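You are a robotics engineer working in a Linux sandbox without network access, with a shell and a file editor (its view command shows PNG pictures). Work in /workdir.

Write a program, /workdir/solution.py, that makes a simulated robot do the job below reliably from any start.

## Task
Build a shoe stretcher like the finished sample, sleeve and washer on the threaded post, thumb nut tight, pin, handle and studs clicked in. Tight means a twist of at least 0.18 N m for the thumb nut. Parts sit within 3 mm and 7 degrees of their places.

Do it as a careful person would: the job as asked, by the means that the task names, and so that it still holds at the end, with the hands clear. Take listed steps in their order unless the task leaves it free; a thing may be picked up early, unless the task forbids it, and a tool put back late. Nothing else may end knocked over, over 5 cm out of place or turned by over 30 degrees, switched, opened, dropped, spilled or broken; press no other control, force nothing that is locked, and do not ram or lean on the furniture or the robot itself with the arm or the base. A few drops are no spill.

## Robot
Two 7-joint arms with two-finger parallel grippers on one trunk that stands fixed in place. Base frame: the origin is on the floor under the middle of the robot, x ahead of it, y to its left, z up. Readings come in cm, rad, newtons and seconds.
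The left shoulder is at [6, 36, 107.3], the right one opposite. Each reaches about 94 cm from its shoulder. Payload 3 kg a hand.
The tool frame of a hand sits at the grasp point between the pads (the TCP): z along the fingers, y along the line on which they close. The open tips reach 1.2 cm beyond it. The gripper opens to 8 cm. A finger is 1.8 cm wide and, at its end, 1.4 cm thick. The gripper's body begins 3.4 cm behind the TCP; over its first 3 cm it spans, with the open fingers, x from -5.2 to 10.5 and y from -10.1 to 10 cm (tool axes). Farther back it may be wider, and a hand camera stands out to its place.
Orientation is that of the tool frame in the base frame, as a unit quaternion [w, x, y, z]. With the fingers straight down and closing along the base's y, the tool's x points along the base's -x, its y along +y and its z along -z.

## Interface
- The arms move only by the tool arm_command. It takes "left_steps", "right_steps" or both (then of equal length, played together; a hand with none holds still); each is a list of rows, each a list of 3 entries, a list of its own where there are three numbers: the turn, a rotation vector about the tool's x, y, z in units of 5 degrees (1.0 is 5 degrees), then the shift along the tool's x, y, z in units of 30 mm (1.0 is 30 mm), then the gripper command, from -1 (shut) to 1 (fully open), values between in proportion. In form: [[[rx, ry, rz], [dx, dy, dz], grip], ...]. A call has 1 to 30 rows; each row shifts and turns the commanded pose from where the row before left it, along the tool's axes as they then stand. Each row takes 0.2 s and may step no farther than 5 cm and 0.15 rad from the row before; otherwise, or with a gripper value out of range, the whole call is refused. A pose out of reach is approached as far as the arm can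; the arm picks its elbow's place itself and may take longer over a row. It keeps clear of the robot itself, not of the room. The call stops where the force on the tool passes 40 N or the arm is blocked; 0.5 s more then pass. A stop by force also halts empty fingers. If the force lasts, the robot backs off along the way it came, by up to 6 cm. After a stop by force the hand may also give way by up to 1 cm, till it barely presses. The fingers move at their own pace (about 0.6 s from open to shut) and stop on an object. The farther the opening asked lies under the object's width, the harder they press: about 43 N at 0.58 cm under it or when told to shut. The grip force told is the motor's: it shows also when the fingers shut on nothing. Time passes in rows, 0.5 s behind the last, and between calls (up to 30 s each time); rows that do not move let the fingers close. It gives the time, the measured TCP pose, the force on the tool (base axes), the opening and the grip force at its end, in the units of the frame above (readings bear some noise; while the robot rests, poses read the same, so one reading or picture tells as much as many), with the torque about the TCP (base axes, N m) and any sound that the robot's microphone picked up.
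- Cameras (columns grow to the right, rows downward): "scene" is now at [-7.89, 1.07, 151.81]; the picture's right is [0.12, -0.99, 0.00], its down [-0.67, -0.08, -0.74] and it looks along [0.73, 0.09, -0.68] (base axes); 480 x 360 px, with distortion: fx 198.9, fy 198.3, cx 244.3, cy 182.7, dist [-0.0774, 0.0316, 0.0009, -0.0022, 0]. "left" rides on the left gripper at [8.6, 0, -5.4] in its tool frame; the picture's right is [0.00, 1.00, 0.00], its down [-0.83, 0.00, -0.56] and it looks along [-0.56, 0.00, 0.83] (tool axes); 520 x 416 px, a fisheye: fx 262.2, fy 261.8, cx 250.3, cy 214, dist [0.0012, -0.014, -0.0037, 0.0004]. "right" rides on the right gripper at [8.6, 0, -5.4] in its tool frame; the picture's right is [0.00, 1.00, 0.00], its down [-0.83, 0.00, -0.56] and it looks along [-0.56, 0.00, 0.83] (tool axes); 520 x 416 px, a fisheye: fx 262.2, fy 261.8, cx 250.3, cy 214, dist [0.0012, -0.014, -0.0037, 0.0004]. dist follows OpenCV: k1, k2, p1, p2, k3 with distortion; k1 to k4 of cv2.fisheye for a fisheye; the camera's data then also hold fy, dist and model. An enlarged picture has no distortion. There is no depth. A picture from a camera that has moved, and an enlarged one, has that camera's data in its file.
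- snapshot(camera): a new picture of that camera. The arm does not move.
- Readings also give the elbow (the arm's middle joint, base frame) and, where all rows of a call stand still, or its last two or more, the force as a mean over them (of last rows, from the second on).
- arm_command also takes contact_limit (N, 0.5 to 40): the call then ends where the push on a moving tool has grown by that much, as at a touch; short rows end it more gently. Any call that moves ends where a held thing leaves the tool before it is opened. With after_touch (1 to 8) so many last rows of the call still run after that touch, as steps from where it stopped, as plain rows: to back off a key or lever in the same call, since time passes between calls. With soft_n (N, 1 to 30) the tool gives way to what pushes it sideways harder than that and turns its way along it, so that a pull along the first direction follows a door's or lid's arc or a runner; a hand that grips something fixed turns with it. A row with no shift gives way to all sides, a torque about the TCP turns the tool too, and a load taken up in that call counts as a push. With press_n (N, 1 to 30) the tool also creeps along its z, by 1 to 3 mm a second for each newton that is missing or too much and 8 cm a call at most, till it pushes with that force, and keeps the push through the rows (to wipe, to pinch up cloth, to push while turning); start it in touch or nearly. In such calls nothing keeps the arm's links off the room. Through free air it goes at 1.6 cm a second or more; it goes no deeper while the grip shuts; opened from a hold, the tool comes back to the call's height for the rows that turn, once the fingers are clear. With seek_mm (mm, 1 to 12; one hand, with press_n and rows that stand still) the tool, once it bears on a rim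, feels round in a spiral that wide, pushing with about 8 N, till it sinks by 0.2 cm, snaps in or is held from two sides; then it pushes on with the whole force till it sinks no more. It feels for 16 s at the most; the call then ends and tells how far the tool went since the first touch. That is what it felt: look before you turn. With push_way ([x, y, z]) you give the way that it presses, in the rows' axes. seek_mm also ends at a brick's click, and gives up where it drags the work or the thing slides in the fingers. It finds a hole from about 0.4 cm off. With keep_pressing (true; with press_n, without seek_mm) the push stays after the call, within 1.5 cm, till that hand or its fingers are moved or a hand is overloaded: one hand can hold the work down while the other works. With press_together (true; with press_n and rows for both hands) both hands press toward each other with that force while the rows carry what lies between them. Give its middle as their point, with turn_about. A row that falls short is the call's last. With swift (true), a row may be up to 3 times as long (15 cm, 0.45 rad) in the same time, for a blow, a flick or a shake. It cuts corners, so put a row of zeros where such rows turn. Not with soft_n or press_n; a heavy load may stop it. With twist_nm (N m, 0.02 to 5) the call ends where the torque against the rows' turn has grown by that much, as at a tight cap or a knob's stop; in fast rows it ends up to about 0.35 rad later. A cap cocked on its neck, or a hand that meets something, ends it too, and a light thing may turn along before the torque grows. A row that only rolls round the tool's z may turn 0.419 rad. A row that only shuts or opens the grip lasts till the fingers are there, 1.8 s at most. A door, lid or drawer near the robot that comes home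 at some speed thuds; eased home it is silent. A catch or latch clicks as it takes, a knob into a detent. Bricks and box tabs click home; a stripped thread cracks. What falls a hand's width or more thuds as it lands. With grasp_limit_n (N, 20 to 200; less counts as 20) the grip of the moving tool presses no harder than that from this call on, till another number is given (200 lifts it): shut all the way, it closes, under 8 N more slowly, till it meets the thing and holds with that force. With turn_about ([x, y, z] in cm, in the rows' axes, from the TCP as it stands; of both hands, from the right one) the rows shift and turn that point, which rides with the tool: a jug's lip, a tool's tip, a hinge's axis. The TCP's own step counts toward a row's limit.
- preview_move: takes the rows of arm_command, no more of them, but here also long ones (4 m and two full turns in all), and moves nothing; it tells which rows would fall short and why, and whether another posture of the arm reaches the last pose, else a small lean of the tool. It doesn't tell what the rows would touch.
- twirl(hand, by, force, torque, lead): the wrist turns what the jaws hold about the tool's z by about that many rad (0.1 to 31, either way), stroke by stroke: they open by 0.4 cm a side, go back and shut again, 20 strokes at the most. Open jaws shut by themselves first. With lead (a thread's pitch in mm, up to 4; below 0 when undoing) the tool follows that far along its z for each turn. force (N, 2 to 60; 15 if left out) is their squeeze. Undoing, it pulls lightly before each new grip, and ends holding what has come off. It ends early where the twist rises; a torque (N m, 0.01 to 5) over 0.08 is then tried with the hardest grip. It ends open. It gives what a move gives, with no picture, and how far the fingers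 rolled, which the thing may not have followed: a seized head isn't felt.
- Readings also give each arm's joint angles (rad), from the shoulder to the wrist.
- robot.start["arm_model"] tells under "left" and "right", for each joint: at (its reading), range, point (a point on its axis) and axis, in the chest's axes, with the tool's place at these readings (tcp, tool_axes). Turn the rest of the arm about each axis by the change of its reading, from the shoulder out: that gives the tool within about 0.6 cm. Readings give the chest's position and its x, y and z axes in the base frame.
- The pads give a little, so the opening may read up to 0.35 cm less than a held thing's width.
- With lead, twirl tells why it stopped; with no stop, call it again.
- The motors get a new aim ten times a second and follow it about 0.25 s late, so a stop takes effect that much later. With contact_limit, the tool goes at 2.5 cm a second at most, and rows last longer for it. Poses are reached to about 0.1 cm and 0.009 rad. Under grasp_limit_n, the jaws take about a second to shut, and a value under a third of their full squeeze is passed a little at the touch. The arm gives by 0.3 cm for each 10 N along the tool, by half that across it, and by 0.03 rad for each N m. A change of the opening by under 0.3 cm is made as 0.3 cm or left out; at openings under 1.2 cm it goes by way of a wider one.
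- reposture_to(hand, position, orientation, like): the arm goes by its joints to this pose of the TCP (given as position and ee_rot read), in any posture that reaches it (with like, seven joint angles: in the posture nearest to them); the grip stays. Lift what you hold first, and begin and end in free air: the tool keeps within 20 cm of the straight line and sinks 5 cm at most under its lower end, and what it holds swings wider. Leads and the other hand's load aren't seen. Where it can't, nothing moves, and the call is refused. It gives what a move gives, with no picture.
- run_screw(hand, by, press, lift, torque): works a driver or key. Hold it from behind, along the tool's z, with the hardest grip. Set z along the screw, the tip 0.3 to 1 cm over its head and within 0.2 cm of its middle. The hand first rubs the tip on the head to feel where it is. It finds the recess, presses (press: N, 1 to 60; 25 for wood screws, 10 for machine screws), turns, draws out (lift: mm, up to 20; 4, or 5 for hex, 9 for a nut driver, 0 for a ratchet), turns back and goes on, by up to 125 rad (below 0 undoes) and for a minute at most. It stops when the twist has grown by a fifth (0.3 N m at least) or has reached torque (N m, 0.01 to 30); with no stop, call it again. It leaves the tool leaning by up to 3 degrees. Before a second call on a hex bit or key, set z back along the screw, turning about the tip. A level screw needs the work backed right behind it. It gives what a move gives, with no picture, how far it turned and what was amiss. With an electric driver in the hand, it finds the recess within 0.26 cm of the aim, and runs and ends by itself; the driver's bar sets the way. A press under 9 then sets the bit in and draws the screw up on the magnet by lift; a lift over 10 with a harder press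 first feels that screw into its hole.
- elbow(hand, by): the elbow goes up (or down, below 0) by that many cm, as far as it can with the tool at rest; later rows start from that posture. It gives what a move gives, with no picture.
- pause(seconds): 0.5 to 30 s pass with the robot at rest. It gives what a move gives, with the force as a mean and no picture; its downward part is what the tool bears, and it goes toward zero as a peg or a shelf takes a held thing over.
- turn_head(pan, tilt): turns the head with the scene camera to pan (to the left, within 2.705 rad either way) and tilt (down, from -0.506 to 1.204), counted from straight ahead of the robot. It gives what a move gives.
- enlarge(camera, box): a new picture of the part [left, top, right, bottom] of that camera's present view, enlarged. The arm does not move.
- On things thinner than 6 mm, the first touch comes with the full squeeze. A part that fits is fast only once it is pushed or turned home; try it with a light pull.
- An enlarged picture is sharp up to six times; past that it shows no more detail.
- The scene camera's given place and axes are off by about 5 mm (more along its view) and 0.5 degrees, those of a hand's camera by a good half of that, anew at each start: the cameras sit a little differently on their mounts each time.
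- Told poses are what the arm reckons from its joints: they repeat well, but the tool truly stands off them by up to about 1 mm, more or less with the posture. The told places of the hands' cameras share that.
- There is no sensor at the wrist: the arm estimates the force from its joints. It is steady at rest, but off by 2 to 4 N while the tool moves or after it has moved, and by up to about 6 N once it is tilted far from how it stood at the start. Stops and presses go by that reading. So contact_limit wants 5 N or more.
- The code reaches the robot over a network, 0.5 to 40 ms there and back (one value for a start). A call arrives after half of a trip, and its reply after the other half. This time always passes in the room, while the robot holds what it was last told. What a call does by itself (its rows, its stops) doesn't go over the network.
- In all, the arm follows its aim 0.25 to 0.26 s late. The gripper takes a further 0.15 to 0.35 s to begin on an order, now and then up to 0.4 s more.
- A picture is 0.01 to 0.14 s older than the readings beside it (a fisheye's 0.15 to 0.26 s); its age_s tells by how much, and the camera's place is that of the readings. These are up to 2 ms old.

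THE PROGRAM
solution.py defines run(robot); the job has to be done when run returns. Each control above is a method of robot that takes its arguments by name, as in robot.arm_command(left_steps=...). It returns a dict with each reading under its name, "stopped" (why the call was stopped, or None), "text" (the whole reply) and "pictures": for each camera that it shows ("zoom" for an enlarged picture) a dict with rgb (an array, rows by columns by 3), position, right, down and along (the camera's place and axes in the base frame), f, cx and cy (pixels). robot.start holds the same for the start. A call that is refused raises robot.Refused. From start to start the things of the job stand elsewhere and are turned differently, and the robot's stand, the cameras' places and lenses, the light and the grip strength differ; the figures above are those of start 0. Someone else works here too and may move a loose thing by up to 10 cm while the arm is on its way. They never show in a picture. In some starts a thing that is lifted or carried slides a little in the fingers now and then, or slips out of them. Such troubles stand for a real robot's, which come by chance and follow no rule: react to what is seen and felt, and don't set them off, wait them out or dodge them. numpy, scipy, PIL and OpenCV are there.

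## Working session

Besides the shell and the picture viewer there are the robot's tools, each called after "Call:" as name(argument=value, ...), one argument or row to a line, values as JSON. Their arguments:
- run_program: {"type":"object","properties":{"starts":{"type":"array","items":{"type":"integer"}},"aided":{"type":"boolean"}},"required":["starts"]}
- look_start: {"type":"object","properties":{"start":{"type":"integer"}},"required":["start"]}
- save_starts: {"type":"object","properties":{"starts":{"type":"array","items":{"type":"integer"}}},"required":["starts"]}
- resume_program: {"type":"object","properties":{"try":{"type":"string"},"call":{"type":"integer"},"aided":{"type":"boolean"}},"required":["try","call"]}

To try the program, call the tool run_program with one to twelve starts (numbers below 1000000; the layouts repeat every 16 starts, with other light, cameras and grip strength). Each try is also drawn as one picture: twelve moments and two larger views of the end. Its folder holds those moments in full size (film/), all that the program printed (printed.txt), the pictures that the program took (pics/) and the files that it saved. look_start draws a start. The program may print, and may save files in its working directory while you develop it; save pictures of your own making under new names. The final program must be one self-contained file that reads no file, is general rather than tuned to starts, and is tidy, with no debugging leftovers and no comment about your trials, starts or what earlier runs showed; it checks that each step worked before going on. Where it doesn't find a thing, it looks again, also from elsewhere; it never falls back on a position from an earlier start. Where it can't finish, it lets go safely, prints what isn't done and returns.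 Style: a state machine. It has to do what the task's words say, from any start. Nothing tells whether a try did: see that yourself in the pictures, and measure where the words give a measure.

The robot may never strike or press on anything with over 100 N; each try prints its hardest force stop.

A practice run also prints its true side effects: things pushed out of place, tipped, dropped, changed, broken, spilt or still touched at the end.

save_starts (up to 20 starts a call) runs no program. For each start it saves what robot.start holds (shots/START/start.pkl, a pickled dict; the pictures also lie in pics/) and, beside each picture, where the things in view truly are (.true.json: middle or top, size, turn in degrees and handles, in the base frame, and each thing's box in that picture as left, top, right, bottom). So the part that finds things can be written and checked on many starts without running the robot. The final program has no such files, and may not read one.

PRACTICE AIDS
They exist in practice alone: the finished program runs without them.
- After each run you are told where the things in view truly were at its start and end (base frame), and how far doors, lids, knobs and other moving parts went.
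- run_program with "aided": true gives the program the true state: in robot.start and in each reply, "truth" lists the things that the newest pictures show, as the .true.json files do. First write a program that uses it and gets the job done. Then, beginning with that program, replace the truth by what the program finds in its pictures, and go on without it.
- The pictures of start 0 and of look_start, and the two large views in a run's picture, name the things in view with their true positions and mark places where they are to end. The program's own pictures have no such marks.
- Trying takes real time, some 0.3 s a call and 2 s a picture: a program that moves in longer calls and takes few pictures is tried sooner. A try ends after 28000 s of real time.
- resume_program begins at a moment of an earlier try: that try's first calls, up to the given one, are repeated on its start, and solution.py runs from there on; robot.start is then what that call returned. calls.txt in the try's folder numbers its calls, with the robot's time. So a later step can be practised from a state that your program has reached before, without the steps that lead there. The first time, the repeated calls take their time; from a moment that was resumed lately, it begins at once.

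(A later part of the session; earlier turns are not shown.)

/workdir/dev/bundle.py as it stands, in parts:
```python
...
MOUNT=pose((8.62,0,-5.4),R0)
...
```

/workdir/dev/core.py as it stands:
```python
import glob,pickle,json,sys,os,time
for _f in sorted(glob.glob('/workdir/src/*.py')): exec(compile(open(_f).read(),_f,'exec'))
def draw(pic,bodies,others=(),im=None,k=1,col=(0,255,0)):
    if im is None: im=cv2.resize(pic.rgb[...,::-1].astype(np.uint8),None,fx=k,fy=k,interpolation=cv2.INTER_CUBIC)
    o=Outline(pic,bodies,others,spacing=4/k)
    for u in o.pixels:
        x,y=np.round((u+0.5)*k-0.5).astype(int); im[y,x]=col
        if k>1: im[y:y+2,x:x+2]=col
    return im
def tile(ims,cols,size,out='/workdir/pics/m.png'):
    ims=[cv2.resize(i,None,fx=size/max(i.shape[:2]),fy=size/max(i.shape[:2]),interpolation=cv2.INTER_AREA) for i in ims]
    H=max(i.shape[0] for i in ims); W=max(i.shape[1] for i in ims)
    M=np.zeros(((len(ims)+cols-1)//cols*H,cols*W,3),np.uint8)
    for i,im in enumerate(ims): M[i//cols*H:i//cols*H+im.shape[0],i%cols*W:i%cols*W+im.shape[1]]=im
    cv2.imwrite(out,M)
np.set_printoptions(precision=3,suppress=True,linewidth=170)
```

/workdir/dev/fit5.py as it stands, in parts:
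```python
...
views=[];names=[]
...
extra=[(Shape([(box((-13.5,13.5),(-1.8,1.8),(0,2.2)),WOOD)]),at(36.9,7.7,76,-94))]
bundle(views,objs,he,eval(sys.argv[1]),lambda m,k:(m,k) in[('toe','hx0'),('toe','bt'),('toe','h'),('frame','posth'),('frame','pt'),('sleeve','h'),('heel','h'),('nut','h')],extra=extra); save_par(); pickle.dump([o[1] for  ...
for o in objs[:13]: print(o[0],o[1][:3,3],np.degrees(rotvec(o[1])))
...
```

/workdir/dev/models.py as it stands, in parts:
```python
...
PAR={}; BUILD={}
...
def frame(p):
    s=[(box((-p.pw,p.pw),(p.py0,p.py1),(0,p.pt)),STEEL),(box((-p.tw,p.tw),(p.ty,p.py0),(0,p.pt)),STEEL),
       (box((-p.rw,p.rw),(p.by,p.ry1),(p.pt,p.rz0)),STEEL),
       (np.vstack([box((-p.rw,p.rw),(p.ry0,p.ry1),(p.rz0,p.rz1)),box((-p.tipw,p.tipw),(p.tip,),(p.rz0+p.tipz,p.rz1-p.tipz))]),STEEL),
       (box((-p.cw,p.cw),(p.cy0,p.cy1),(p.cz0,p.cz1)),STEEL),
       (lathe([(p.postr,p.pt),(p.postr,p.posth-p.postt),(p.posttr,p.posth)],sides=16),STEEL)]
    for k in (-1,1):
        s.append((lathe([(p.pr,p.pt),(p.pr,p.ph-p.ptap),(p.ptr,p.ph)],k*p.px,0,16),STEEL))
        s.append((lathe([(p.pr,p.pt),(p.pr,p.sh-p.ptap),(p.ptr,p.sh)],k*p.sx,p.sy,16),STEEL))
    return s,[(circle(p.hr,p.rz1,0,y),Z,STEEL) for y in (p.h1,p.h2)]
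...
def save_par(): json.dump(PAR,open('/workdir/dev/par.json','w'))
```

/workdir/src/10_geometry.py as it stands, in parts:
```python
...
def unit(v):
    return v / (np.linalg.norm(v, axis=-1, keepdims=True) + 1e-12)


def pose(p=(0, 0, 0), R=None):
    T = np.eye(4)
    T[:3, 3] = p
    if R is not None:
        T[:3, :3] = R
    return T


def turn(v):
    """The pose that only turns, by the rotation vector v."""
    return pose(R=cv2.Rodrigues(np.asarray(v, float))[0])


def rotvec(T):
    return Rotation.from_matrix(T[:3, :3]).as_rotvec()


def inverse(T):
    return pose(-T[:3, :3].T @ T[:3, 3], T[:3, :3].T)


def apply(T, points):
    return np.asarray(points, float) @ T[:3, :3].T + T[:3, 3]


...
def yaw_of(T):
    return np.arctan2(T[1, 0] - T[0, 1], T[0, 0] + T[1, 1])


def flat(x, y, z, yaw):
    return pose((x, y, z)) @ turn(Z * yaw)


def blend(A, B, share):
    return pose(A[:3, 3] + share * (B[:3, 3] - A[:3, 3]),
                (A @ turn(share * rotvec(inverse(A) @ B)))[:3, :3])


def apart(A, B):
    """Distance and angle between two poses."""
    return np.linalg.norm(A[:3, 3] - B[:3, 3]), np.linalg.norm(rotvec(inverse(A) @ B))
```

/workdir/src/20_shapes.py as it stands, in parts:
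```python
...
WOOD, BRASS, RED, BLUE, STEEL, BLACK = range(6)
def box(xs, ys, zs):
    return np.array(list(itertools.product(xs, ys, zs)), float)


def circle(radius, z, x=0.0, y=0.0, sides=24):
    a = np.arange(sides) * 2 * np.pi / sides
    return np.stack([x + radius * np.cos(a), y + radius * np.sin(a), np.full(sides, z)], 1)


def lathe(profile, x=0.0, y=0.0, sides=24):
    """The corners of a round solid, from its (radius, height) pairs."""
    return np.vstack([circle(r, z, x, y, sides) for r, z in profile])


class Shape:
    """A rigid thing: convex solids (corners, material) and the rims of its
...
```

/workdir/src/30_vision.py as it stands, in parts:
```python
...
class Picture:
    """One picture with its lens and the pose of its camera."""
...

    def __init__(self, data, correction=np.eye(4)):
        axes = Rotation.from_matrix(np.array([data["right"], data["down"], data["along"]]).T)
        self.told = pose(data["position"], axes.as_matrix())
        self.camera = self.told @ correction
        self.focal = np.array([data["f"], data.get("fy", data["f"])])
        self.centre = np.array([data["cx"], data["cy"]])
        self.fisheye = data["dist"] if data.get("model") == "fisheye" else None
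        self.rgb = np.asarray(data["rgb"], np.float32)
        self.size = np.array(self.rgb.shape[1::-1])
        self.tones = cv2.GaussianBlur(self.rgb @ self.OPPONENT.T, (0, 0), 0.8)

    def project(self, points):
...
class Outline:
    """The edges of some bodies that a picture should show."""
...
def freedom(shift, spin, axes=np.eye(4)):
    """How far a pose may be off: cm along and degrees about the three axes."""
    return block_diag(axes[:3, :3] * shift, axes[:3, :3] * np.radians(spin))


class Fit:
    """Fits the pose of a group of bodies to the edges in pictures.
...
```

View /workdir/pics/m.png

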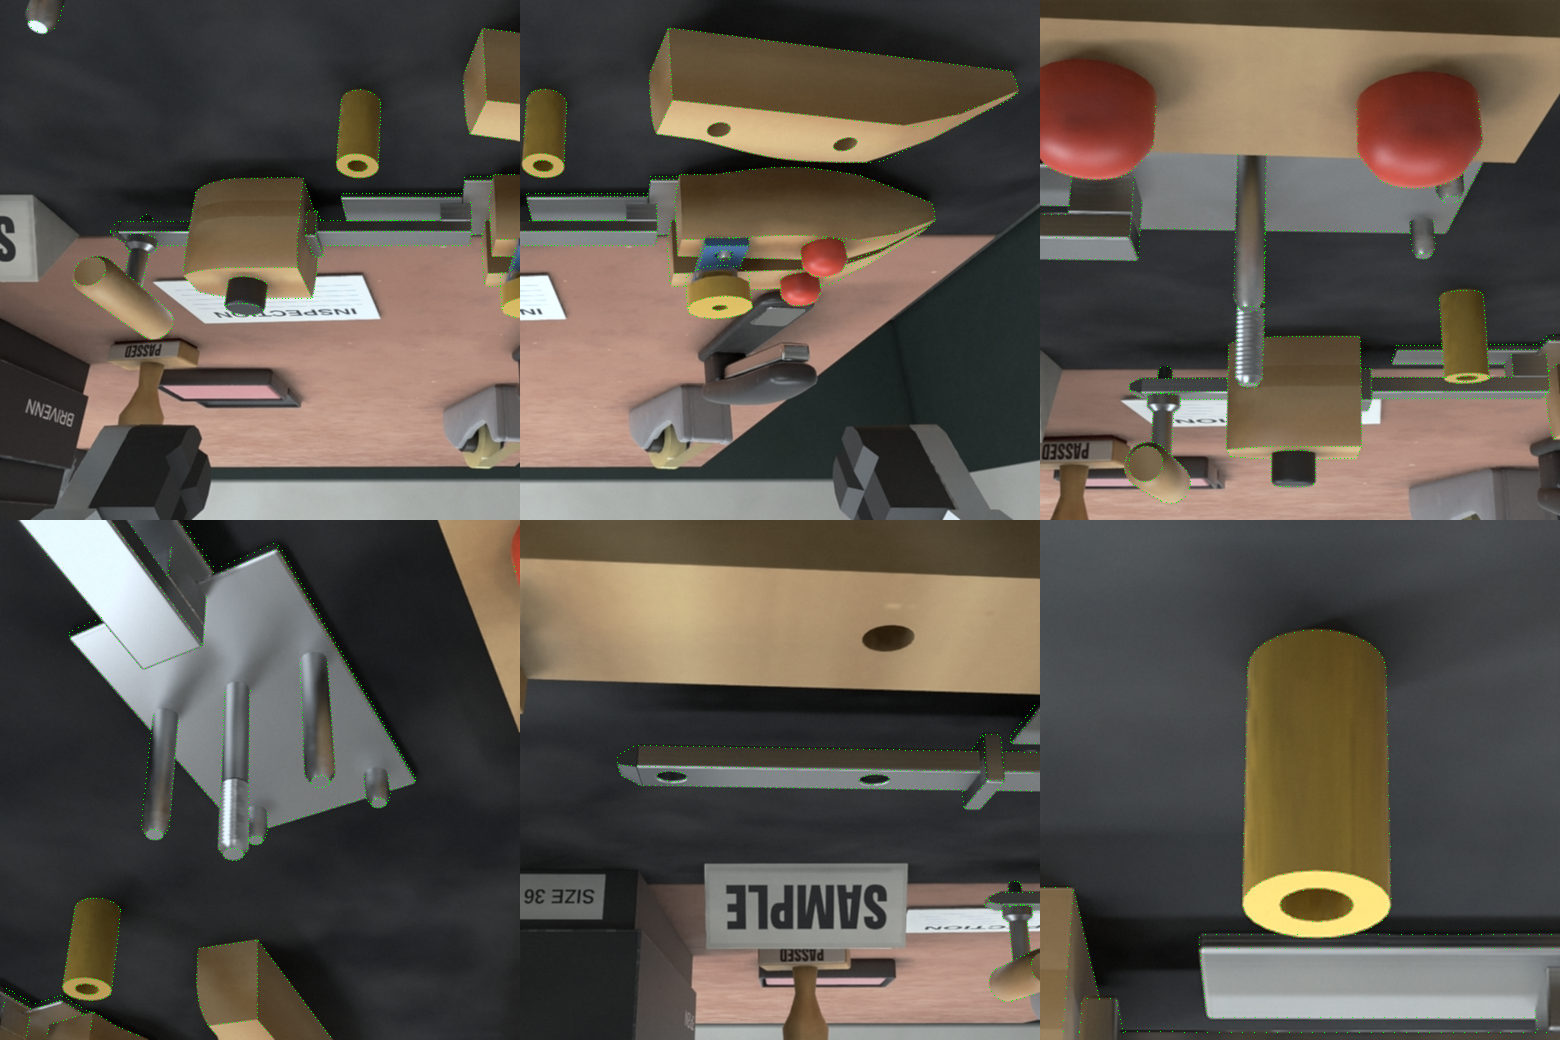

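```bash
cd /workdir/dev && sed -i 's/(p.py0,p.py1),(0,p.pt))/(p.py0,p.py1),(p.pt-0.025,p.pt))/; s/(p.ty,p.py0),(0,p.pt))/(p.ty,p.py0),(p.pt-0.025,p.pt))/' models.py && python3 - <<'E'
from models import *
f=PAR['frame']
for k in 'pt rz0 rz1 cz0 cz1 ph sh posth'.split(): f[k]+=0.1
f.update(pt=0.3,h2=-17.6,h1=-12.5); PAR['heel'].update(h=4.0); PAR['handle'].update(l=3.2); save_par()
E
sed -i "s/('frame','posth')/('frame','h2'),('handle','l')/" fit5.py; python3 fit5.py "[.08,.06,.05,.04,.03,.03,.02,.02,.015,.015,.012,.012]" washer_0_35_0 washer_0_35_1 studs_0_35_1 | cut -c1-600; python3 - <<'E'
from bundle import *
cams=pickle.load(open('fing.pkl','rb'))[3]
S=pickle.load(open('../runs/004_start5/views.pkl','rb'))
def back(k,h,u,z,T):
    p=Picture(S[k],inverse(MOUNT)@pose((0,0,-.08))@cams['006_start5/'+h]); u=np.array(u)*520/390
    r=p.camera[:3,:3]@np.r_[(u-p.centre)/p.focal,1]; o=p.camera[:3,3]; return apply(inverse(T),o+r*(z-o[2])/r[2])
T=flat(36.9,7.7,76,np.radians(-94))
for u,z in [((76,81),78.2),((62,296),78.2),((181,84),78.9),((257,89),78.9),((167,308),78.9),((241,313),78.9)]: print(back('washer_0_88_0','right',u,z,T))
for u in [(306,92),(289,304)]: print(back('studs_0_88_1','left',u,78.2,T))
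for u in [(342,118),(394,118)]: print(back('rail_0_20_0','left',np.array(u)*.75,78.2,T))
for p in [(37.083,9.624,78.8),(37.82,19.16,78.2),(37.417,14.43,78.2),(36.17,-3.54,78.9)]: print(apply(inverse(T),p))
E
```

```text
sleeve rms mm 0.153 found 1.00; toe rms mm 0.144 found 0.92; frame rms mm 0.154 found 0.91; toeL rms mm 0.111 found 0.95; nut rms mm 0.151 found 0.80; heel rms mm 0.091 found 0.96; pin rms mm 0.154 found 0.88; handle rms mm 0.116 found 0.94; bridge rms mm 0.153 found 0.94; stud rms mm 0.106 found 1.00; washer rms mm 0.044 found 0.94; 
bridge l=2.683 w=0.886 h=0.365 px=1.898 hr=0.382
frame pw=2.487 py0=-2.991 py1=4.980 pt=0.300 tw=1.100 ty=-8.473 rw=0.693 rz0=1.273 rz1=1.809 ry1=-2.617 ry0=-18.444 tip=-18.904 tipw=0.402 tipz=0.140 cy0=-9.939 cy1=-9.506 cw=1.079 cz0=0.980 cz1=2.197 by=-3.983 px=1.901 pr=0.299 ph=3.743 ptap=0.216 ptr=0.183 sx=1.702 sy=4.209 sh=1.225 postr=0.289 posth=4.846 postt=0.156 posttr=0.205 h1=-12.492 h2=-17.600 hr=0.373
handle l=3.200 r=0.802 ch=0.314 er=0.600 sr=0.396 cr=0.646 c0=-2.999 c1=-2.598 c2=-2.386 tr=0.288 tip=-4.199 tap=0.183 ttr=0.175
heel y0=-2.503 y1=2.506 h=4.000 w0=1.233 w1=1.710 w2=2.078 w3=2.293 w4=2.286 w5=2.302 k0=1.001 k2=0.963 k3=0.752 z2=3.033 tz0=1.198 tz1=1.886 tw=0.776 hr=0.358
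nut r=1.402 h=1.400 hr=0.328
pin r=0.841 h=1.181 ch=0.163 tr=0.756
sleeve r=0.707 h=2.700 hr=0.344
stud r0=0.894 r1=0.898 z1=0.706 r2=0.656 z2=1.059 r3=0.359 h=1.184
toe y0=-1.805 y1=9.976 yk=5.999 xi0=0.932 xi1=0.118 h=2.800 ht=0.843 bt=0.000 yb=0.000 k0=1.009 k1=1.004 k3=0.951 k4=0.770 hx0=1.900 hx1=1.688 hy1=4.196 hr=0.351 w0=2.989 w1=2.995 w2=3.227 w3=3.417 w4=3.526 w5=3.466 w6=3.269 w7=3.008 w8=2.772 w9=2.095 w10=1.300 w11=0.621
washer r=0.898 h=0.270 hr=0.350
left [-0.043 -0.019  0.029] [-0.068 -0.1    0.042]
right [-0.114 -0.024  0.059] [0.015 0.039 0.122]
view rms [0.038 0.041 0.056] [0.067 0.082 0.071]
frame [45.02  16.253 76.   ] [-0.001 -0.002 -2.671]
sleeve [53.886 22.539 76.   ] [0. 0. 0.]
toeL [42.369 29.333 76.   ] [ -0.001   0.    -18.933]
toe [49.963 28.556 76.   ] [ -0.      0.    -13.061]
bridge [ 36.946 -10.349  77.2  ] [  -0.       0.    -105.504]
washer [36.173 -3.504 78.919] [ 0. -0. -0.]
heel [ 41.534 -27.905  76.   ] [-0.   -0.   21.76]
nut [ 43.04  -17.472  76.   ] [-0.    -0.    49.734]
pin [37.146  9.633 78.832] [ 0.  0. -0.]
handle [ 50.621 -13.13   76.797] [86.915  0.966  1.089]
stud [37.782 19.108 78.223] [-0. -0. -0.]
stud [37.484 14.417 78.215] [-0. -0. -0.]
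frame [61.042 29.503 76.   ] [ 0.002 -0.001  0.013]
S toeL [-0.002  0.009  0.329] 0.24
S toe [-0.004  0.008  0.334] -0.13
S bridge [ 0.004 -0.002  3.155] 0.02
S nut [-0.004  0.01   3.768] 0.42
S heel [  0.01  -12.484   0.035] 0.02
S pin [  0.005 -12.49    4.047] -0.01
S handle [  0.009 -17.576   4.849] 0.08
S stud [-1.695  4.193  3.118] -0.01
S stud [1.692 4.197 3.128] -0.01
[13.378 -1.787  2.2  ]
[13.385  1.784  2.2  ]
[11.69  -1.791  2.9  ]
[10.478 -1.789  2.9  ]
[11.674  1.792  2.9  ]
[10.485  1.796  2.9  ]
[-13.479  -1.661   2.2  ]
[-13.485   1.941   2.2  ]
[4.944 0.22  2.2  ]
[4.099 0.16  2.2  ]
[-1.932  0.048  2.8  ]
[-11.496   0.118   2.2  ]
[-6.75   0.046  2.2  ]
[11.264  0.056  2.9  ]
```

```bash
cd /workdir && cat >> src/20_shapes.py <<'E'
# The frame's own axes: the origin on the table under the post, y toward the toe.
PLATE_TOP, RAIL_TOP, POST_TOP, DOWEL_TOP = 0.3, 1.8, 4.83, 3.73
DOWEL_X, STUD_X, STUD_Y = 1.9, 1.7, 4.2
PIN_Y, HANDLE_Y, RAIL_TIP_Y = -12.5, -17.6, -18.9


def frame_shape():
    sheet = (PLATE_TOP - 0.04, PLATE_TOP - 0.01)
    solids = [box((-2.49, 2.49), (-2.99, 4.98), sheet),
              box((-1.1, 1.1), (-8.47, -2.99), sheet),
              box((-0.69, 0.69), (-3.98, -2.62), (sheet[1], 1.26)),
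              np.vstack([box((-0.69, 0.69), (-18.44, -2.62), (1.26, RAIL_TOP)),
                         box((-0.4, 0.4), (RAIL_TIP_Y,), (1.4, 1.66))]),
              box((-1.08, 1.08), (-9.94, -9.51), (0.96, 2.18)),
              lathe([(0.29, sheet[1]), (0.29, POST_TOP - 0.16), (0.205, POST_TOP)], sides=16)]
    for side in (-1, 1):
        for x, y, top in ((DOWEL_X, 0, DOWEL_TOP), (STUD_X, STUD_Y, 1.21)):
            solids.append(lathe([(0.3, sheet[1]), (0.3, top - 0.22), (0.183, top)], side * x, y, 16))
    return Shape([(corners, STEEL) for corners in solids],
                 [(circle(0.373, RAIL_TOP, 0, y), Z, STEEL) for y in (PIN_Y, HANDLE_Y)])


def bores(radius, height, places, material):
    """The rims at both ends of upright holes."""
    return [(circle(radius, z, x, y), normal, material)
            for x, y in places for z, normal in ((height, Z), (0, -Z))]


def ring_shape(radius, height, bore, material, sides=24):
    return Shape([(lathe([(radius, 0), (radius, height)], sides=sides), material)],
                 bores(bore, height, [(0, 0)], material))


def toe_shape(side):
    sections = []
    for y, outer in zip((-1.8, -0.3, 0.6, 1.5, 2.4, 3.4, 4.4, 5.4, 6.0, 7.3, 8.6, 9.98),
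                        (2.99, 3.0, 3.23, 3.42, 3.53, 3.47, 3.27, 3.01, 2.77, 2.1, 1.37, 0.62)):
        inner = np.interp(y, (-1.8, 9.98), (0.93, 0.12))
        top = np.interp(y, (6.0, 9.98), (2.8, 0.84))
        sections.append([(side * (inner + (outer - inner) * out), y, top * up) for out, up in (
            (0, 0), (0, 1), (1.008, 0), (1.0, 0.42), (0.951, 0.7), (0.77, 1))])
    sections = np.array(sections)
    return Shape([(piece.reshape(-1, 3), WOOD) for piece in (sections[:2], sections[1:])],
                 bores(0.351, 2.8, [(side * DOWEL_X, 0), (side * STUD_X, STUD_Y)], WOOD))


def heel_shape():
    corners = [(side * half * narrowing, y, z) for side in (-1, 1)
               for y, half in ((-2.5, 1.23), (-2, 1.71), (-1.3, 2.08), (-0.4, 2.295), (2.5, 2.3))
               for z, narrowing in ((0, 1), (2.0, 1), (3.03, 0.963), (4.0, 0.752))]
    mouths = [(np.array([(-0.776, y, 1.2), (0.776, y, 1.2), (0.776, y, 1.89), (-0.776, y, 1.89)]),
               Y * np.sign(y), WOOD) for y in (-2.5, 2.5)]
    return Shape([(np.array(corners), WOOD)], [(circle(0.358, 4.0), Z, WOOD)] + mouths)


def shank(top, length):
    return lathe([(0.29, top), (0.29, top - length + 0.19), (0.175, top - length)], sides=16)


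def handle_shape():
    bar = lathe([(0.6, -3.2), (0.802, -2.89), (0.802, 2.89), (0.6, 3.2)])[:, [2, 0, 1]]
    return Shape([(bar, WOOD), (lathe([(0.396, -2.39), (0.396, 0)], sides=16), STEEL),
                  (lathe([(0.646, -3.0), (0.646, -2.6), (0.396, -2.39)], sides=16), STEEL),
                  (shank(-3.0, 1.2), STEEL)])


SHAPES = {
    "frame": frame_shape(),
    "sleeve": ring_shape(0.704, 2.7, 0.344, BRASS),
    "left toe": toe_shape(-1),
    "right toe": toe_shape(1),
    "bridge": Shape([(box((-2.69, 2.69), (-0.89, 0.89), (0, 0.35)), BLUE)],
                    bores(0.382, 0.35, [(-DOWEL_X, 0), (0, 0), (DOWEL_X, 0)], BLUE)),
    "washer": ring_shape(0.9, 0.25, 0.35, STEEL),
    "nut": ring_shape(1.4, 1.4, 0.328, BRASS, sides=12),
    "heel": heel_shape(),
    "pin": Shape([(lathe([(0.845, 0), (0.845, 1.03), (0.756, 1.19)]), BLACK),
                  (shank(0, 2.8), STEEL)]),
    "handle": handle_shape(),
    "stud": Shape([(lathe([(0.897, 0), (0.897, 0.7), (0.66, 1.055), (0.36, 1.185)]), RED),
                   (shank(0, 0.9), RED)]),
    "peg block": Shape([(box((-13.45, 13.45), (-1.79, 1.79), (0, 2.2)), WOOD),
                        (box((10.55, 11.75), (-1.79, 1.79), (2.2, 2.9)), WOOD)]),
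    "rest block": Shape([(box((-1.49, 1.49), (-1.99, 1.99), (0, 1.2)), WOOD)]),
}


E
cd dev; python3 - <<'E'
from core import *
ims=[]
for s in (0,6,9):
    S=pickle.load(open(f'../runs/008_start{s}/views.pkl','rb'))
    ims+=[S[k]['rgb'][...,::-1] for k in('z_right_0','z_right_1','z_left_0','z_left_1')]
print(S['z_left_0']['f'])
tile(ims,4,390)
E
```

```text
344.6
```

View /workdir/pics/m.png

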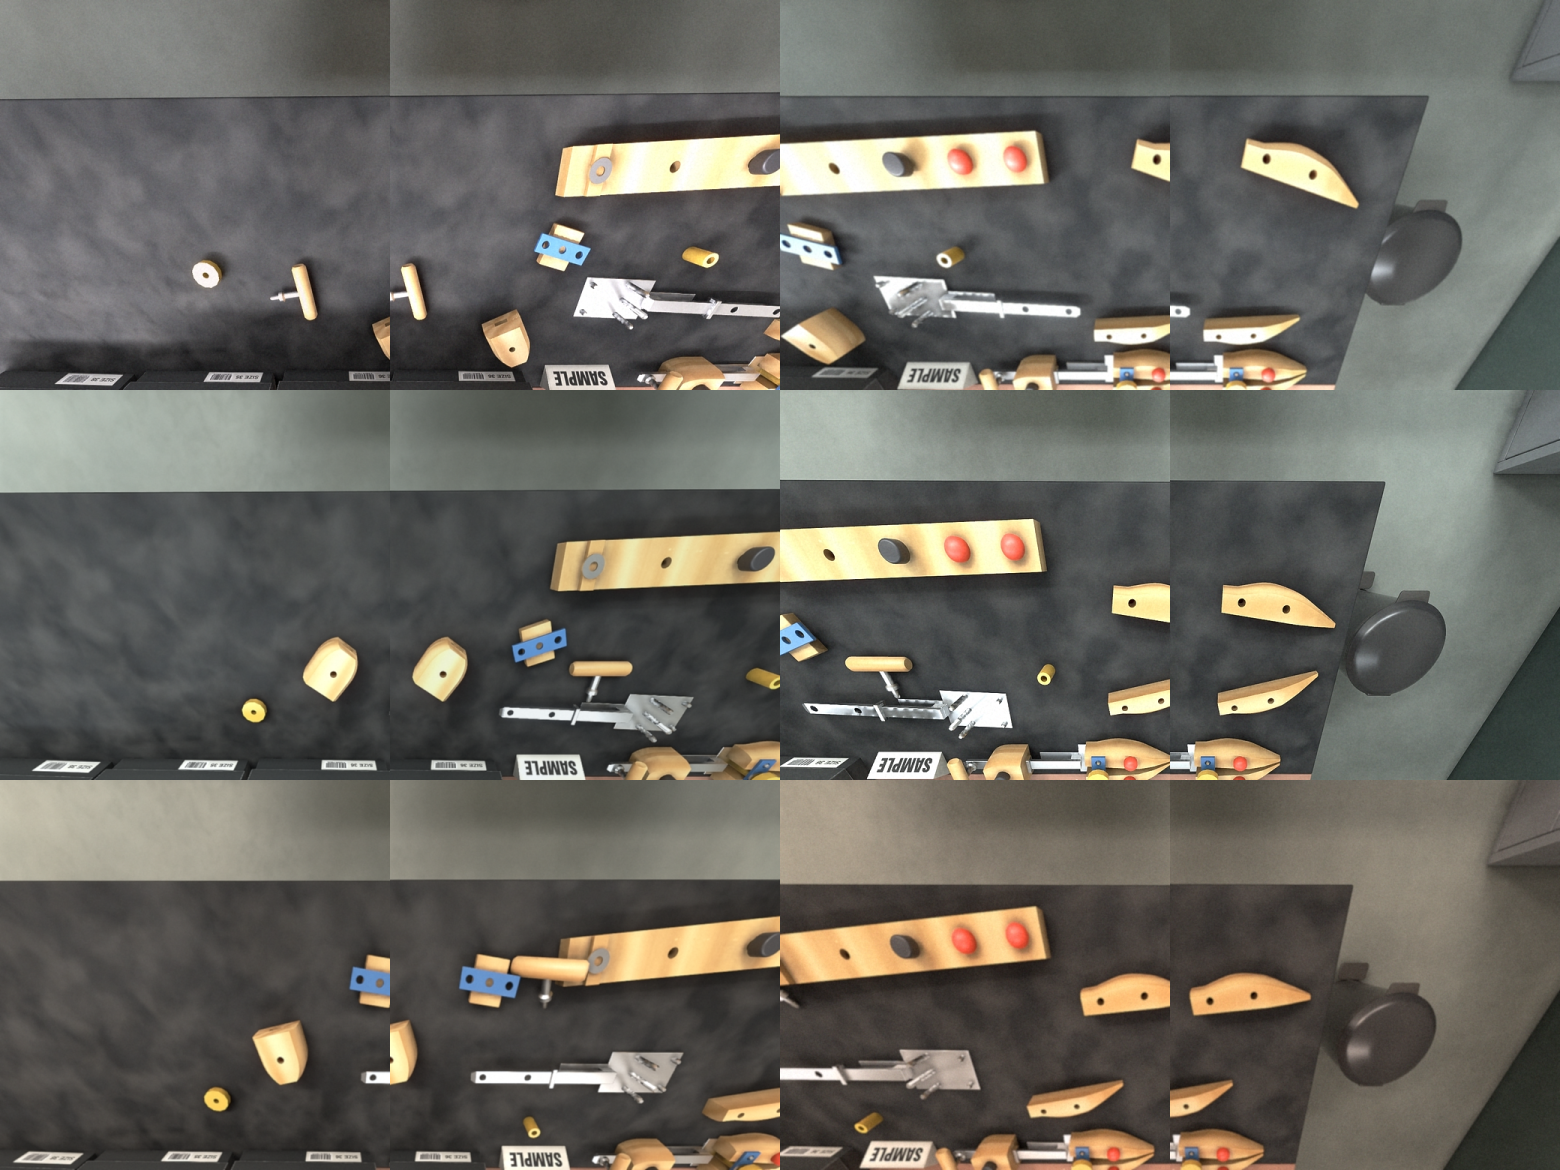

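```bash
cd /workdir && cat > src/40_arm.py <<'E'
# ---------------------------------------------------------------- arms

DOWN = pose(R=np.diag([-1.0, 1.0, -1.0]))
CAMERA_MOUNT = pose((8.62, 0, -5.4), [[0, -0.82652, -0.5629], [1, 0, 0], [0, -0.5629, 0.82652]])
WIDEST = 8.0
TIP = 1.2

FINGER = Shape([(box((-0.97, 0.97), (-0.1, 1.5), (-0.6, 1.25)), BLACK),
                (np.vstack([box((-1, 1), (0.75, 1.6), (-0.45,)),
                            box((-1.2, 1.2), (1.1, 2.8), (-3.4, -2.0))]), BLACK)])
PALM = Shape([(box((-2.1, 2.1), (-10, 10), (-9, -3.3)), BLACK)])
FINGER_EDGES = np.array([
    [(0.869, 1.428, 1.071), (0.866, 1.443, -0.45)], [(0.868, 0.946, 1.031), (0.886, 0.941, -0.542)],
    [(0.886, 0.941, -0.542), (0.891, 0.1, -0.511)], [(0.871, 1.523, -0.469), (0.941, 1.95, -1.209)],
    [(0.89, 0.803, -0.555), (-0.902, 0.8, -0.558)], [(-0.902, 0.8, -0.558), (-1.008, 1.535, -1.842)],
    [(-0.902, 0.8, -0.558), (-0.81, 0.04, -0.533)], [(0.723, 0.908, 1.138), (0.662, 0.061, 1.167)]])


class Arm:
    """One arm with its gripper and camera. It keeps the robot's latest readings."""

    def __init__(self, robot, side, readings):
        self.robot, self.side, self.readings = robot, side, readings
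        self.mount = CAMERA_MOUNT
        self.opening = WIDEST
        self.sounds = ""

    @property
    def pose(self):
        w, x, y, z = self.readings[self.side + "_ee_rot"]
        return pose(self.readings[self.side + "_position"],
                    Rotation.from_quat([x, y, z, w]).as_matrix())

    @property
    def gap(self):
        return self.readings[self.side + "_finger_gap"]

    @property
    def joints(self):
        return np.array(self.readings[self.side + "_joint angles"])

    @property
    def force(self):
        return np.array(self.readings[self.side + "_wrist_force"])

    @property
    def torque(self):
        return np.array(self.readings[self.side + "_wrist_torque"])

    def call(self, control, **arguments):
        reply = getattr(self.robot, control)(**arguments)
        self.readings.update(reply)
        self.sounds += " ".join(line for line in reply["text"].splitlines() if "click" in line)
        return reply

    def rows(self, targets, step, spin=0.12):
        """Rows that lead through the target poses in straight lines."""
        rows, here = [], self.pose
        grip = float(np.clip(2 * self.opening / WIDEST - 1, -1, 1))
        for target in targets:
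            distance, angle = apart(here, target)
            count = int(np.ceil(max(distance / step, angle / spin, 0.5)))
            for left in range(count, 0, -1):
                there = blend(here, target, 1 / left)
                change = inverse(here) @ there
                rows.append([(np.degrees(rotvec(change)) / 5).tolist(),
                             (change[:3, 3] / 3).tolist(), grip])
                here = there
        return rows

    def move(self, *targets, step=3.0, spin=0.12, **options):
        """Goes through the poses; tells why it stopped short, or None."""
        rows = self.rows(targets, step, spin)
        for first in range(0, len(rows), 30):
            reply = self.call("arm_command", **{self.side + "_steps": rows[first:first + 30]},
                              **options)
            if reply["stopped"]:
                return reply["stopped"]
        return None

    def grip(self, opening, **options):
        self.opening = opening
        self.move(self.pose, **options)

    def bodies(self, T=None, gap=None):
        """What of the hand may be in its camera's way."""
        T = self.pose if T is None else T
        half = Y * (self.gap if gap is None else gap) / 2
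        return [(PALM, T)] + [(FINGER, T @ turn(Z * a) @ pose(half)) for a in (0, np.pi)]

    def picture(self, data):
        """The picture with its camera where the arm's reading and the mount put it."""
        picture = Picture(data)
        picture.tool = pose(self.pose[:3, 3], (picture.camera @ inverse(CAMERA_MOUNT))[:3, :3])
        picture.camera = picture.tool @ self.mount
        picture.hand = self.bodies(picture.tool)
        return picture

    def snapshot(self):
        return self.picture(self.robot.snapshot(camera=self.side)["pictures"][self.side])

    @functools.cached_property
    def lens(self):
        return self.snapshot()

    def zoom(self, points, margin=8):
        """An enlarged picture that holds the points."""
        self.lens.camera = self.pose @ self.mount
        size = self.lens.size - 1
        pixels = np.clip(self.lens.project(np.asarray(points)), (50, 0), size - (70, 0))
        side = np.clip(np.ptp(pixels, axis=0).max() + 2 * margin, 80, 300)
        corner = np.clip((pixels.min(0) + pixels.max(0) - side) / 2, 0, size - side)
        reply = self.robot.enlarge(camera=self.side,
                                   box=[int(v) for v in (*corner, *(corner + side))])
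        return self.picture(reply["pictures"]["zoom"])

    def calibrate(self):
        """Finds how the camera sits on its mount from its view of the fingers."""
        sights = []
        for opening, groups in ((WIDEST, ([-1], [1])), (1.6, ([-1, 1],))):
            self.grip(opening)
            for sides in groups:
                lines = np.vstack([(FINGER_EDGES + Y * self.gap / 2) * (1, s, 1) for s in sides])
                picture = self.zoom(apply(self.pose, lines.reshape(-1, 3)), margin=22)
                picture.camera = CAMERA_MOUNT
                fingers = Shape([], [(line, unit(X - Z), BLACK) for line in lines])
                sights.append((picture, [(fingers, np.eye(4))], []))
        fit = Fit(sights, np.eye(4), CAMERA_MOUNT[:3, 3], freedom(0.25, 0.2))
        if fit.support > 0.65:
            self.mount = inverse(fit.pose) @ CAMERA_MOUNT
        note("calibrate", self.side, round(fit.support, 2), self.mount[:3, 3])  #DEV
        return fit.support > 0.65


E
python3 - <<'E'
s=open('src/30_vision.py').read()
s=s.replace('''    def __init__(self, data, correction=np.eye(4)):''','''    def __init__(self, data):''').replace('''        self.told = pose(data["position"], axes.as_matrix())
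        self.camera = self.told @ correction
''','''        self.camera = pose(data["position"], axes.as_matrix())
        self.tool, self.hand = None, []
''')
open('src/30_vision.py','w').write(s)
E
cat > dev/hooks.py <<'E'
import pickle, time, traceback
np.set_printoptions(precision=2, suppress=True, linewidth=200)
_LOG=[]; _N=[0]; _T=[0]; _LINES=[]
def note(*a):
    _LINES.append('[%d %.0fs] '%(_N[0],_T[0])+' '.join(str(x) for x in a))
def show(name,pic,bodies,others=()):
    im=pic.rgb[...,::-1].astype(np.uint8).copy()
    if bodies:
        for u in Outline(pic,bodies,others,spacing=4).pixels:
            x,y=np.round(u).astype(int); im[y,x]=(0,255,0)
    cv2.imwrite('o_%03d_%s.png'%(_N[0],name.replace(' ','')),im)
class Spy:
    def __init__(s,r): s.r=r; s.start=r.start; s.Refused=r.Refused; s.truth={}; s.keep(r.start); _LOG.append(('start',{},s.pack(r.start)))
    def keep(s,o):
        for t in o.get('truth',[]): s.truth[t['name']]=t
    def pack(s,o): return dict(o,pictures={c:dict(p,rgb=cv2.imencode('.png',p['rgb'])[1]) for c,p in o.get('pictures',{}).items()})
    def __getattr__(s,n):
        def f(**k):
            _N[0]+=1
            try: o=getattr(s.r,n)(**k)
            except s.Refused as e: note('REFUSED',n,e); _LOG.append((n,k,str(e))); raise
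            _LOG.append((n,k,s.pack(o))); s.keep(o); _T[0]=o.get('time',_T[0])
            if n not in('enlarge','snapshot','preview_move'):
                x=[l for l in o['text'].split('\n') if not l.startswith(('time','left_','right_','chest','head')) and 'joints allow' not in l]
                if x: note('  >',n,' | '.join(x))
            return o
        return f
_run=run
def run(robot):
    t=time.time()
    try: _run(Spy(robot))
    except Exception: note(traceback.format_exc()); print(traceback.format_exc())
    note('real %.0f s, cpu %.0f s'%(time.time()-t,time.process_time()))
    open('notes.txt','w').write('\n'.join(_LINES)+'\n'); pickle.dump(_LOG,open('log.pkl','wb')); print(_LINES[-1])
E
cat > build.py <<'E'
"""build.py final | dev [extra files]"""
import glob,sys,re
src=''.join(open(f).read() for f in sorted(glob.glob('/workdir/src/*.py')))
if sys.argv[1]=='final':
    src=''.join(l for l in src.splitlines(True) if '#DEV' not in l).rstrip()+'\n'
else:
    src+=''.join(open(f).read() for f in sys.argv[2:]+['/workdir/dev/hooks.py'])
compile(src,'solution.py','exec')
open('/workdir/solution.py','w').write(src); print(len(src.splitlines()),'lines')
E
cat > dev/px.py <<'E'
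r_=np.radians
SEAT={'sleeve':pose((0,0,.3)),'left toe':pose((0,0,.3)),'right toe':pose((0,0,.3)),'bridge':pose((0,0,3.1)),'washer':pose((0,0,3.45)),'nut':pose((0,0,3.7)),
'heel':pose((0,PIN_Y,0)),'pin':pose((0,PIN_Y,4)),'handle':pose((0,HANDLE_Y,4.8)),'stud1':pose((1.7,4.2,3.1)),'stud2':pose((-1.7,4.2,3.1))}
def SH(n): return SHAPES[n.rstrip('12')]
def at(x,y,z,yaw): return flat(x,y,z,r_(yaw))
POSE={'frame':at(45.02,16.25,76,-2.67),'sleeve':at(53.88,22.54,76,0),'left toe':at(42.37,29.33,76,-18.9),'right toe':at(49.96,28.56,76,-13.06),'bridge':at(36.95,-10.35,77.2,-105.5),
'washer':at(36.17,-3.5,78.9,0),'heel':at(41.53,-27.9,76,21.8),'nut':at(43.04,-17.47,76,49.7),'pin':at(37.14,9.63,78.8,0),'handle':pose((50.62,-13.13,76.8))@turn(r_([86.9,.97,1.09])),'stud1':at(37.78,19.1,78.2,0),'stud2':at(37.48,14.42,78.2,0)}
def fmt(T): return '%s %s'%(T[:3,3],np.degrees(rotvec(T)).round(1))
class PX:
    def __init__(s,robot,done=()):
        rd=dict(robot.start); s.robot=robot; s.L=Arm(robot,'left',rd); s.R=Arm(robot,'right',rd); s.done=list(done)
    def st(s,a,w): note(w,'p',a.pose[:3,3],'F',a.force,'Tq',a.torque,'gap',a.gap,a.readings[a.side+'_finger_force'])
    def go(s,a,T):
        up=lambda P: pose((*P[:2,3],max(P[2,3],88)),P[:3,:3])
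        A,B=up(a.pose),up(T); M=pose((A[:3,3]+B[:3,3])/2)@turn(Z*(yaw_of(A@DOWN)+yaw_of(B@DOWN))/2)@DOWN
        a.move(*([A,M,B,T] if apart(A,B)[1]>1.5 else [A,B,T])); a.move(T)
    def park(s,a): s.go(a,pose((42,38 if a.side=='left' else -38,98))@DOWN)
    def asm(s): return [(SHAPES['frame'],np.eye(4))]+[(SH(n),SEAT[n]) for n in s.done]
    def see(s,a,n):
        sh,T=SH(n),POSE[n]; p=a.zoom(apply(T,sh.corners),14)
        F=Fit([(p,[(sh,np.eye(4))],p.hand+[(SHAPES['peg block'],at(36.95,7.7,76,-94))])],T,apply(T,sh.middle),freedom((.3,.3,.07),(.3,.3,4)))
        note('see',n,'sup %.2f'%F.support,fmt(inverse(T)@F.pose)); POSE[n]=F.pose; show('see_'+n,p,[(sh,F.pose)],p.hand)
    def pick(s,a,n,g,yaw,width,tilt=0,**k):
        def tool(): return pose(apply(POSE[n],g))@turn(Z*(r_(yaw)+yaw_of(POSE[n])))@DOWN@turn(Y*r_(tilt))
        a.opening=min(8,width+1.6); s.go(a,tool()@pose((0,0,-5.5))); s.see(a,n); T=tool()
        a.move(T@pose((0,0,-2.5))); a.move(T@pose((0,0,-.3)),contact_limit=8); a.move(T,contact_limit=8); note('err',fmt(inverse(T)@a.pose)); a.grip(0,**k); s.st(a,'gripped')
        s.H=inverse(a.pose)@POSE[n]; s.n=n; s.g=g; a.move(pose((0,0,6))@a.pose,step=1.5); s.st(a,'lifted'); s.inhand(a)
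    def inhand(s,a):
        sh=SH(s.n); p=a.zoom(apply(a.pose@s.H,sh.corners),12); T=p.tool@s.H
        F=Fit([(p,[(sh,np.eye(4))],p.hand)],T,apply(p.tool,(0,0,.7)),freedom((.15,.06,.1),(1,3,1.5),p.tool))
        H=inverse(p.tool)@F.pose; D=pose((0,0,-.7))@H@inverse(s.H)@pose((0,0,.7)); note('inhand',s.n,'sup %.2f seen %.2f'%(F.support,F.seen),'change',fmt(D)); s.H=H; show('hand_'+s.n,p,[(sh,F.pose)],p.hand)
    def frame(s,a,c,held=True,r=3.5):
        T=POSE['frame']; p=a.zoom(apply(T,box((c[0]-r,c[0]+r),(c[1]-r,c[1]+r),(0,4))))
        oth=p.hand+([(SH(s.n),p.tool@s.H)] if held else [])
        F=Fit([(p,s.asm(),oth)],T,apply(T,c),freedom((.3,.3,.08),(.3,.3,3)))
        note('frame sup %.2f seen %.2f'%(F.support,F.seen),fmt(F.pose)); POSE['frame']=F.pose; show('frame',p,[(b,F.pose@P) for b,P in s.asm()],oth)
    def tool(s,off): return POSE['frame']@pose(off)@SEAT[s.n]@inverse(s.H)
    def spin(s,a,yaw):
        T=s.tool((0,0,0)); SEAT[s.n]=SEAT[s.n]@turn(Z*(r_(yaw)-yaw_of(T@DOWN)))
    def put(s,a,entry,end,side=(0,0,0),lim=10,way=Z,rel=True):
        s.go(a,s.tool(way*entry+Z*1.5+side)); s.inhand(a); s.frame(a,SEAT[s.n][:3,3]+way*entry*(1,1,0))
        a.move(s.tool(way*(entry+.8)))
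        for i in range(3):
            T=s.tool(way*(entry+.25)); a.move(T); e=inverse(POSE['frame']@pose(way*(entry+.25))@SEAT[s.n])@a.pose@s.H; note('align',fmt(e))
            if np.linalg.norm(np.cross(e[:3,3],way))<.05: break
        s.st(a,'before'); a.move(s.tool(way*end),step=.3,contact_limit=lim); s.st(a,'down'); note('at',fmt(inverse(POSE['frame']@SEAT[s.n])@a.pose@s.H))
        if rel: s.release(a)
    def release(s,a):
        a.grip(a.gap+.9); a.move(a.pose@pose((0,0,-6)),step=1.5); s.done.append(s.n); s.frame(a,SEAT[s.n][:3,3],False,4.5); s.tr()
    def tr(s):
        k={'sleeve':'sleeve','left toe':'left toe','right toe':'right toe','pin':'lock pin','stud1':'stud','stud2':'stud'}.get(s.n,s.n)
        note('truth',[(t['centre'],t['yaw'],t['tilt']) for n,t in s.robot.truth.items() if k in n or 'frame' in n])
E
cat > dev/px1.py <<'E'
def run(robot):
    s=PX(robot); L,R=s.L,s.R
    L.calibrate(); R.calibrate(); s.park(R)
    s.pick(L,'sleeve',(0,0,2.7),0,1.4); s.spin(L,-2); s.put(L,4.55,.3)
    s.pick(L,'right toe',(2.0,2.9,2.4),-86,2.9); s.put(L,3.45,0.05,(2.5,0,0))
    s.pick(L,'left toe',(-1.9,2.9,3.25),-94,2.9); s.put(L,3.45,0.85,(-2.5,0,0))
    s.park(L)
    s.pick(R,'bridge',(0,0,.9),90,5.4); s.put(R,1.75,.3)
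    s.pick(R,'washer',(0,0,.85),-4,1.8); s.spin(R,0); s.put(R,1.4,.3)
    s.pick(R,'nut',(0,0,1.45),-45,2.7); s.spin(R,60); s.put(R,1.15,0.3,lim=6,rel=False)
    for i in range(3):
        R.call('twirl',hand='right',by=3.14,force=15,torque=0.25,lead=1.0); s.st(R,'twirled'); R.zoom(apply(POSE['frame'],box((-3,3),(-3,3),(2,6)))); s.tr()
E
python3 build.py dev dev/px.py dev/px1.py
```

```text
706 lines
```

Call:
run_program(
  starts=[5],
  aided=true,
)

```text
start 5: the program ran to its end; ended at 193 s after 137 calls; force stops 0; side effects: none; picture: runs/009_start5/film.png
truly, at the start (base frame, cm): stretcher frame middle [44.6, 9.3, 78.4], turned -3.0 degrees; spreader sleeve middle [53.8, 22.5, 77.3], turned -74.0 degrees; left toe half middle [41.9, 33.8, 77.4], turned -19.0 degrees; right toe half middle [52.6, 32.1, 77.4], turned -13.0 degrees; bridge plate middle [36.9, -10.4, 77.4], turned -105.0 degrees; washer middle [36.1, -3.5, 79.0], turned -94.0 degrees; stretcher heel middle [41.5, -28.0, 78.0], turned 22.0 degrees; thumb nut middle [43.0, -17.5, 76.7], turned 50.0 degrees; lock pin middle [37.1, 9.7, 78.0], turned -94.0 degrees; stretcher handle middle [50.6, -11.5, 76.7], turned 1.0 degrees; pressure stud middle [37.8, 19.1, 78.4], turned -94.0 degrees; pressure stud middle [37.4, 14.4, 78.4], turned -94.0 degrees; rest block middle [36.9, -10.4, 76.6], turned -105.0 degrees; shoe box lid middle [75.1, -14.9, 99.8], turned -90.0 degrees; empty size 38 shoe box middle [75.1, -14.9, 98.3], turned -90.0 degrees; finished sample stretcher middle [61.0, 25.0, 78.8], turned 0.0 degrees
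truly, at the end (base frame, cm): stretcher frame middle [42.4, 9.3, 78.4], turned -18.0 degrees; spreader sleeve middle [44.5, 15.8, 77.6], turned -87.0 degrees; left toe half middle [40.9, 34.4, 77.4], turned -34.0 degrees; right toe half middle [47.5, 19.2, 77.7], turned -18.0 degrees; bridge plate middle [36.9, -10.5, 77.4], turned -105.0 degrees; washer middle [36.0, -3.6, 78.6], turned -95.0 degrees; stretcher heel middle [41.5, -28.0, 78.0], turned 22.0 degrees; thumb nut middle [44.5, 15.9, 80.8], turned -75.0 degrees; lock pin middle [37.0, 8.2, 78.0], turned -86.0 degrees; stretcher handle middle [50.6, -11.5, 76.7], turned 1.0 degrees; pressure stud middle [37.6, 17.7, 78.4], turned -95.0 degrees; pressure stud middle [37.3, 13.0, 78.4], turned -94.0 degrees; peg block middle [36.7, 6.1, 77.4], turned -95.0 degrees; finished sample stretcher middle [61.0, 25.0, 78.8], turned 0.0 degrees; sample sign middle [62.0, 2.5, 77.7], turned -90.0 degrees; rest block middle [36.9, -10.4, 76.6], turned -105.0 degrees
truly, parts that move: stapler arm turns from 0 (shut) to 9 (open) degrees: -0 at the start, -0 to -0 on the way, -0 at the end
[137 193s] real 305 s, cpu 8 s
```

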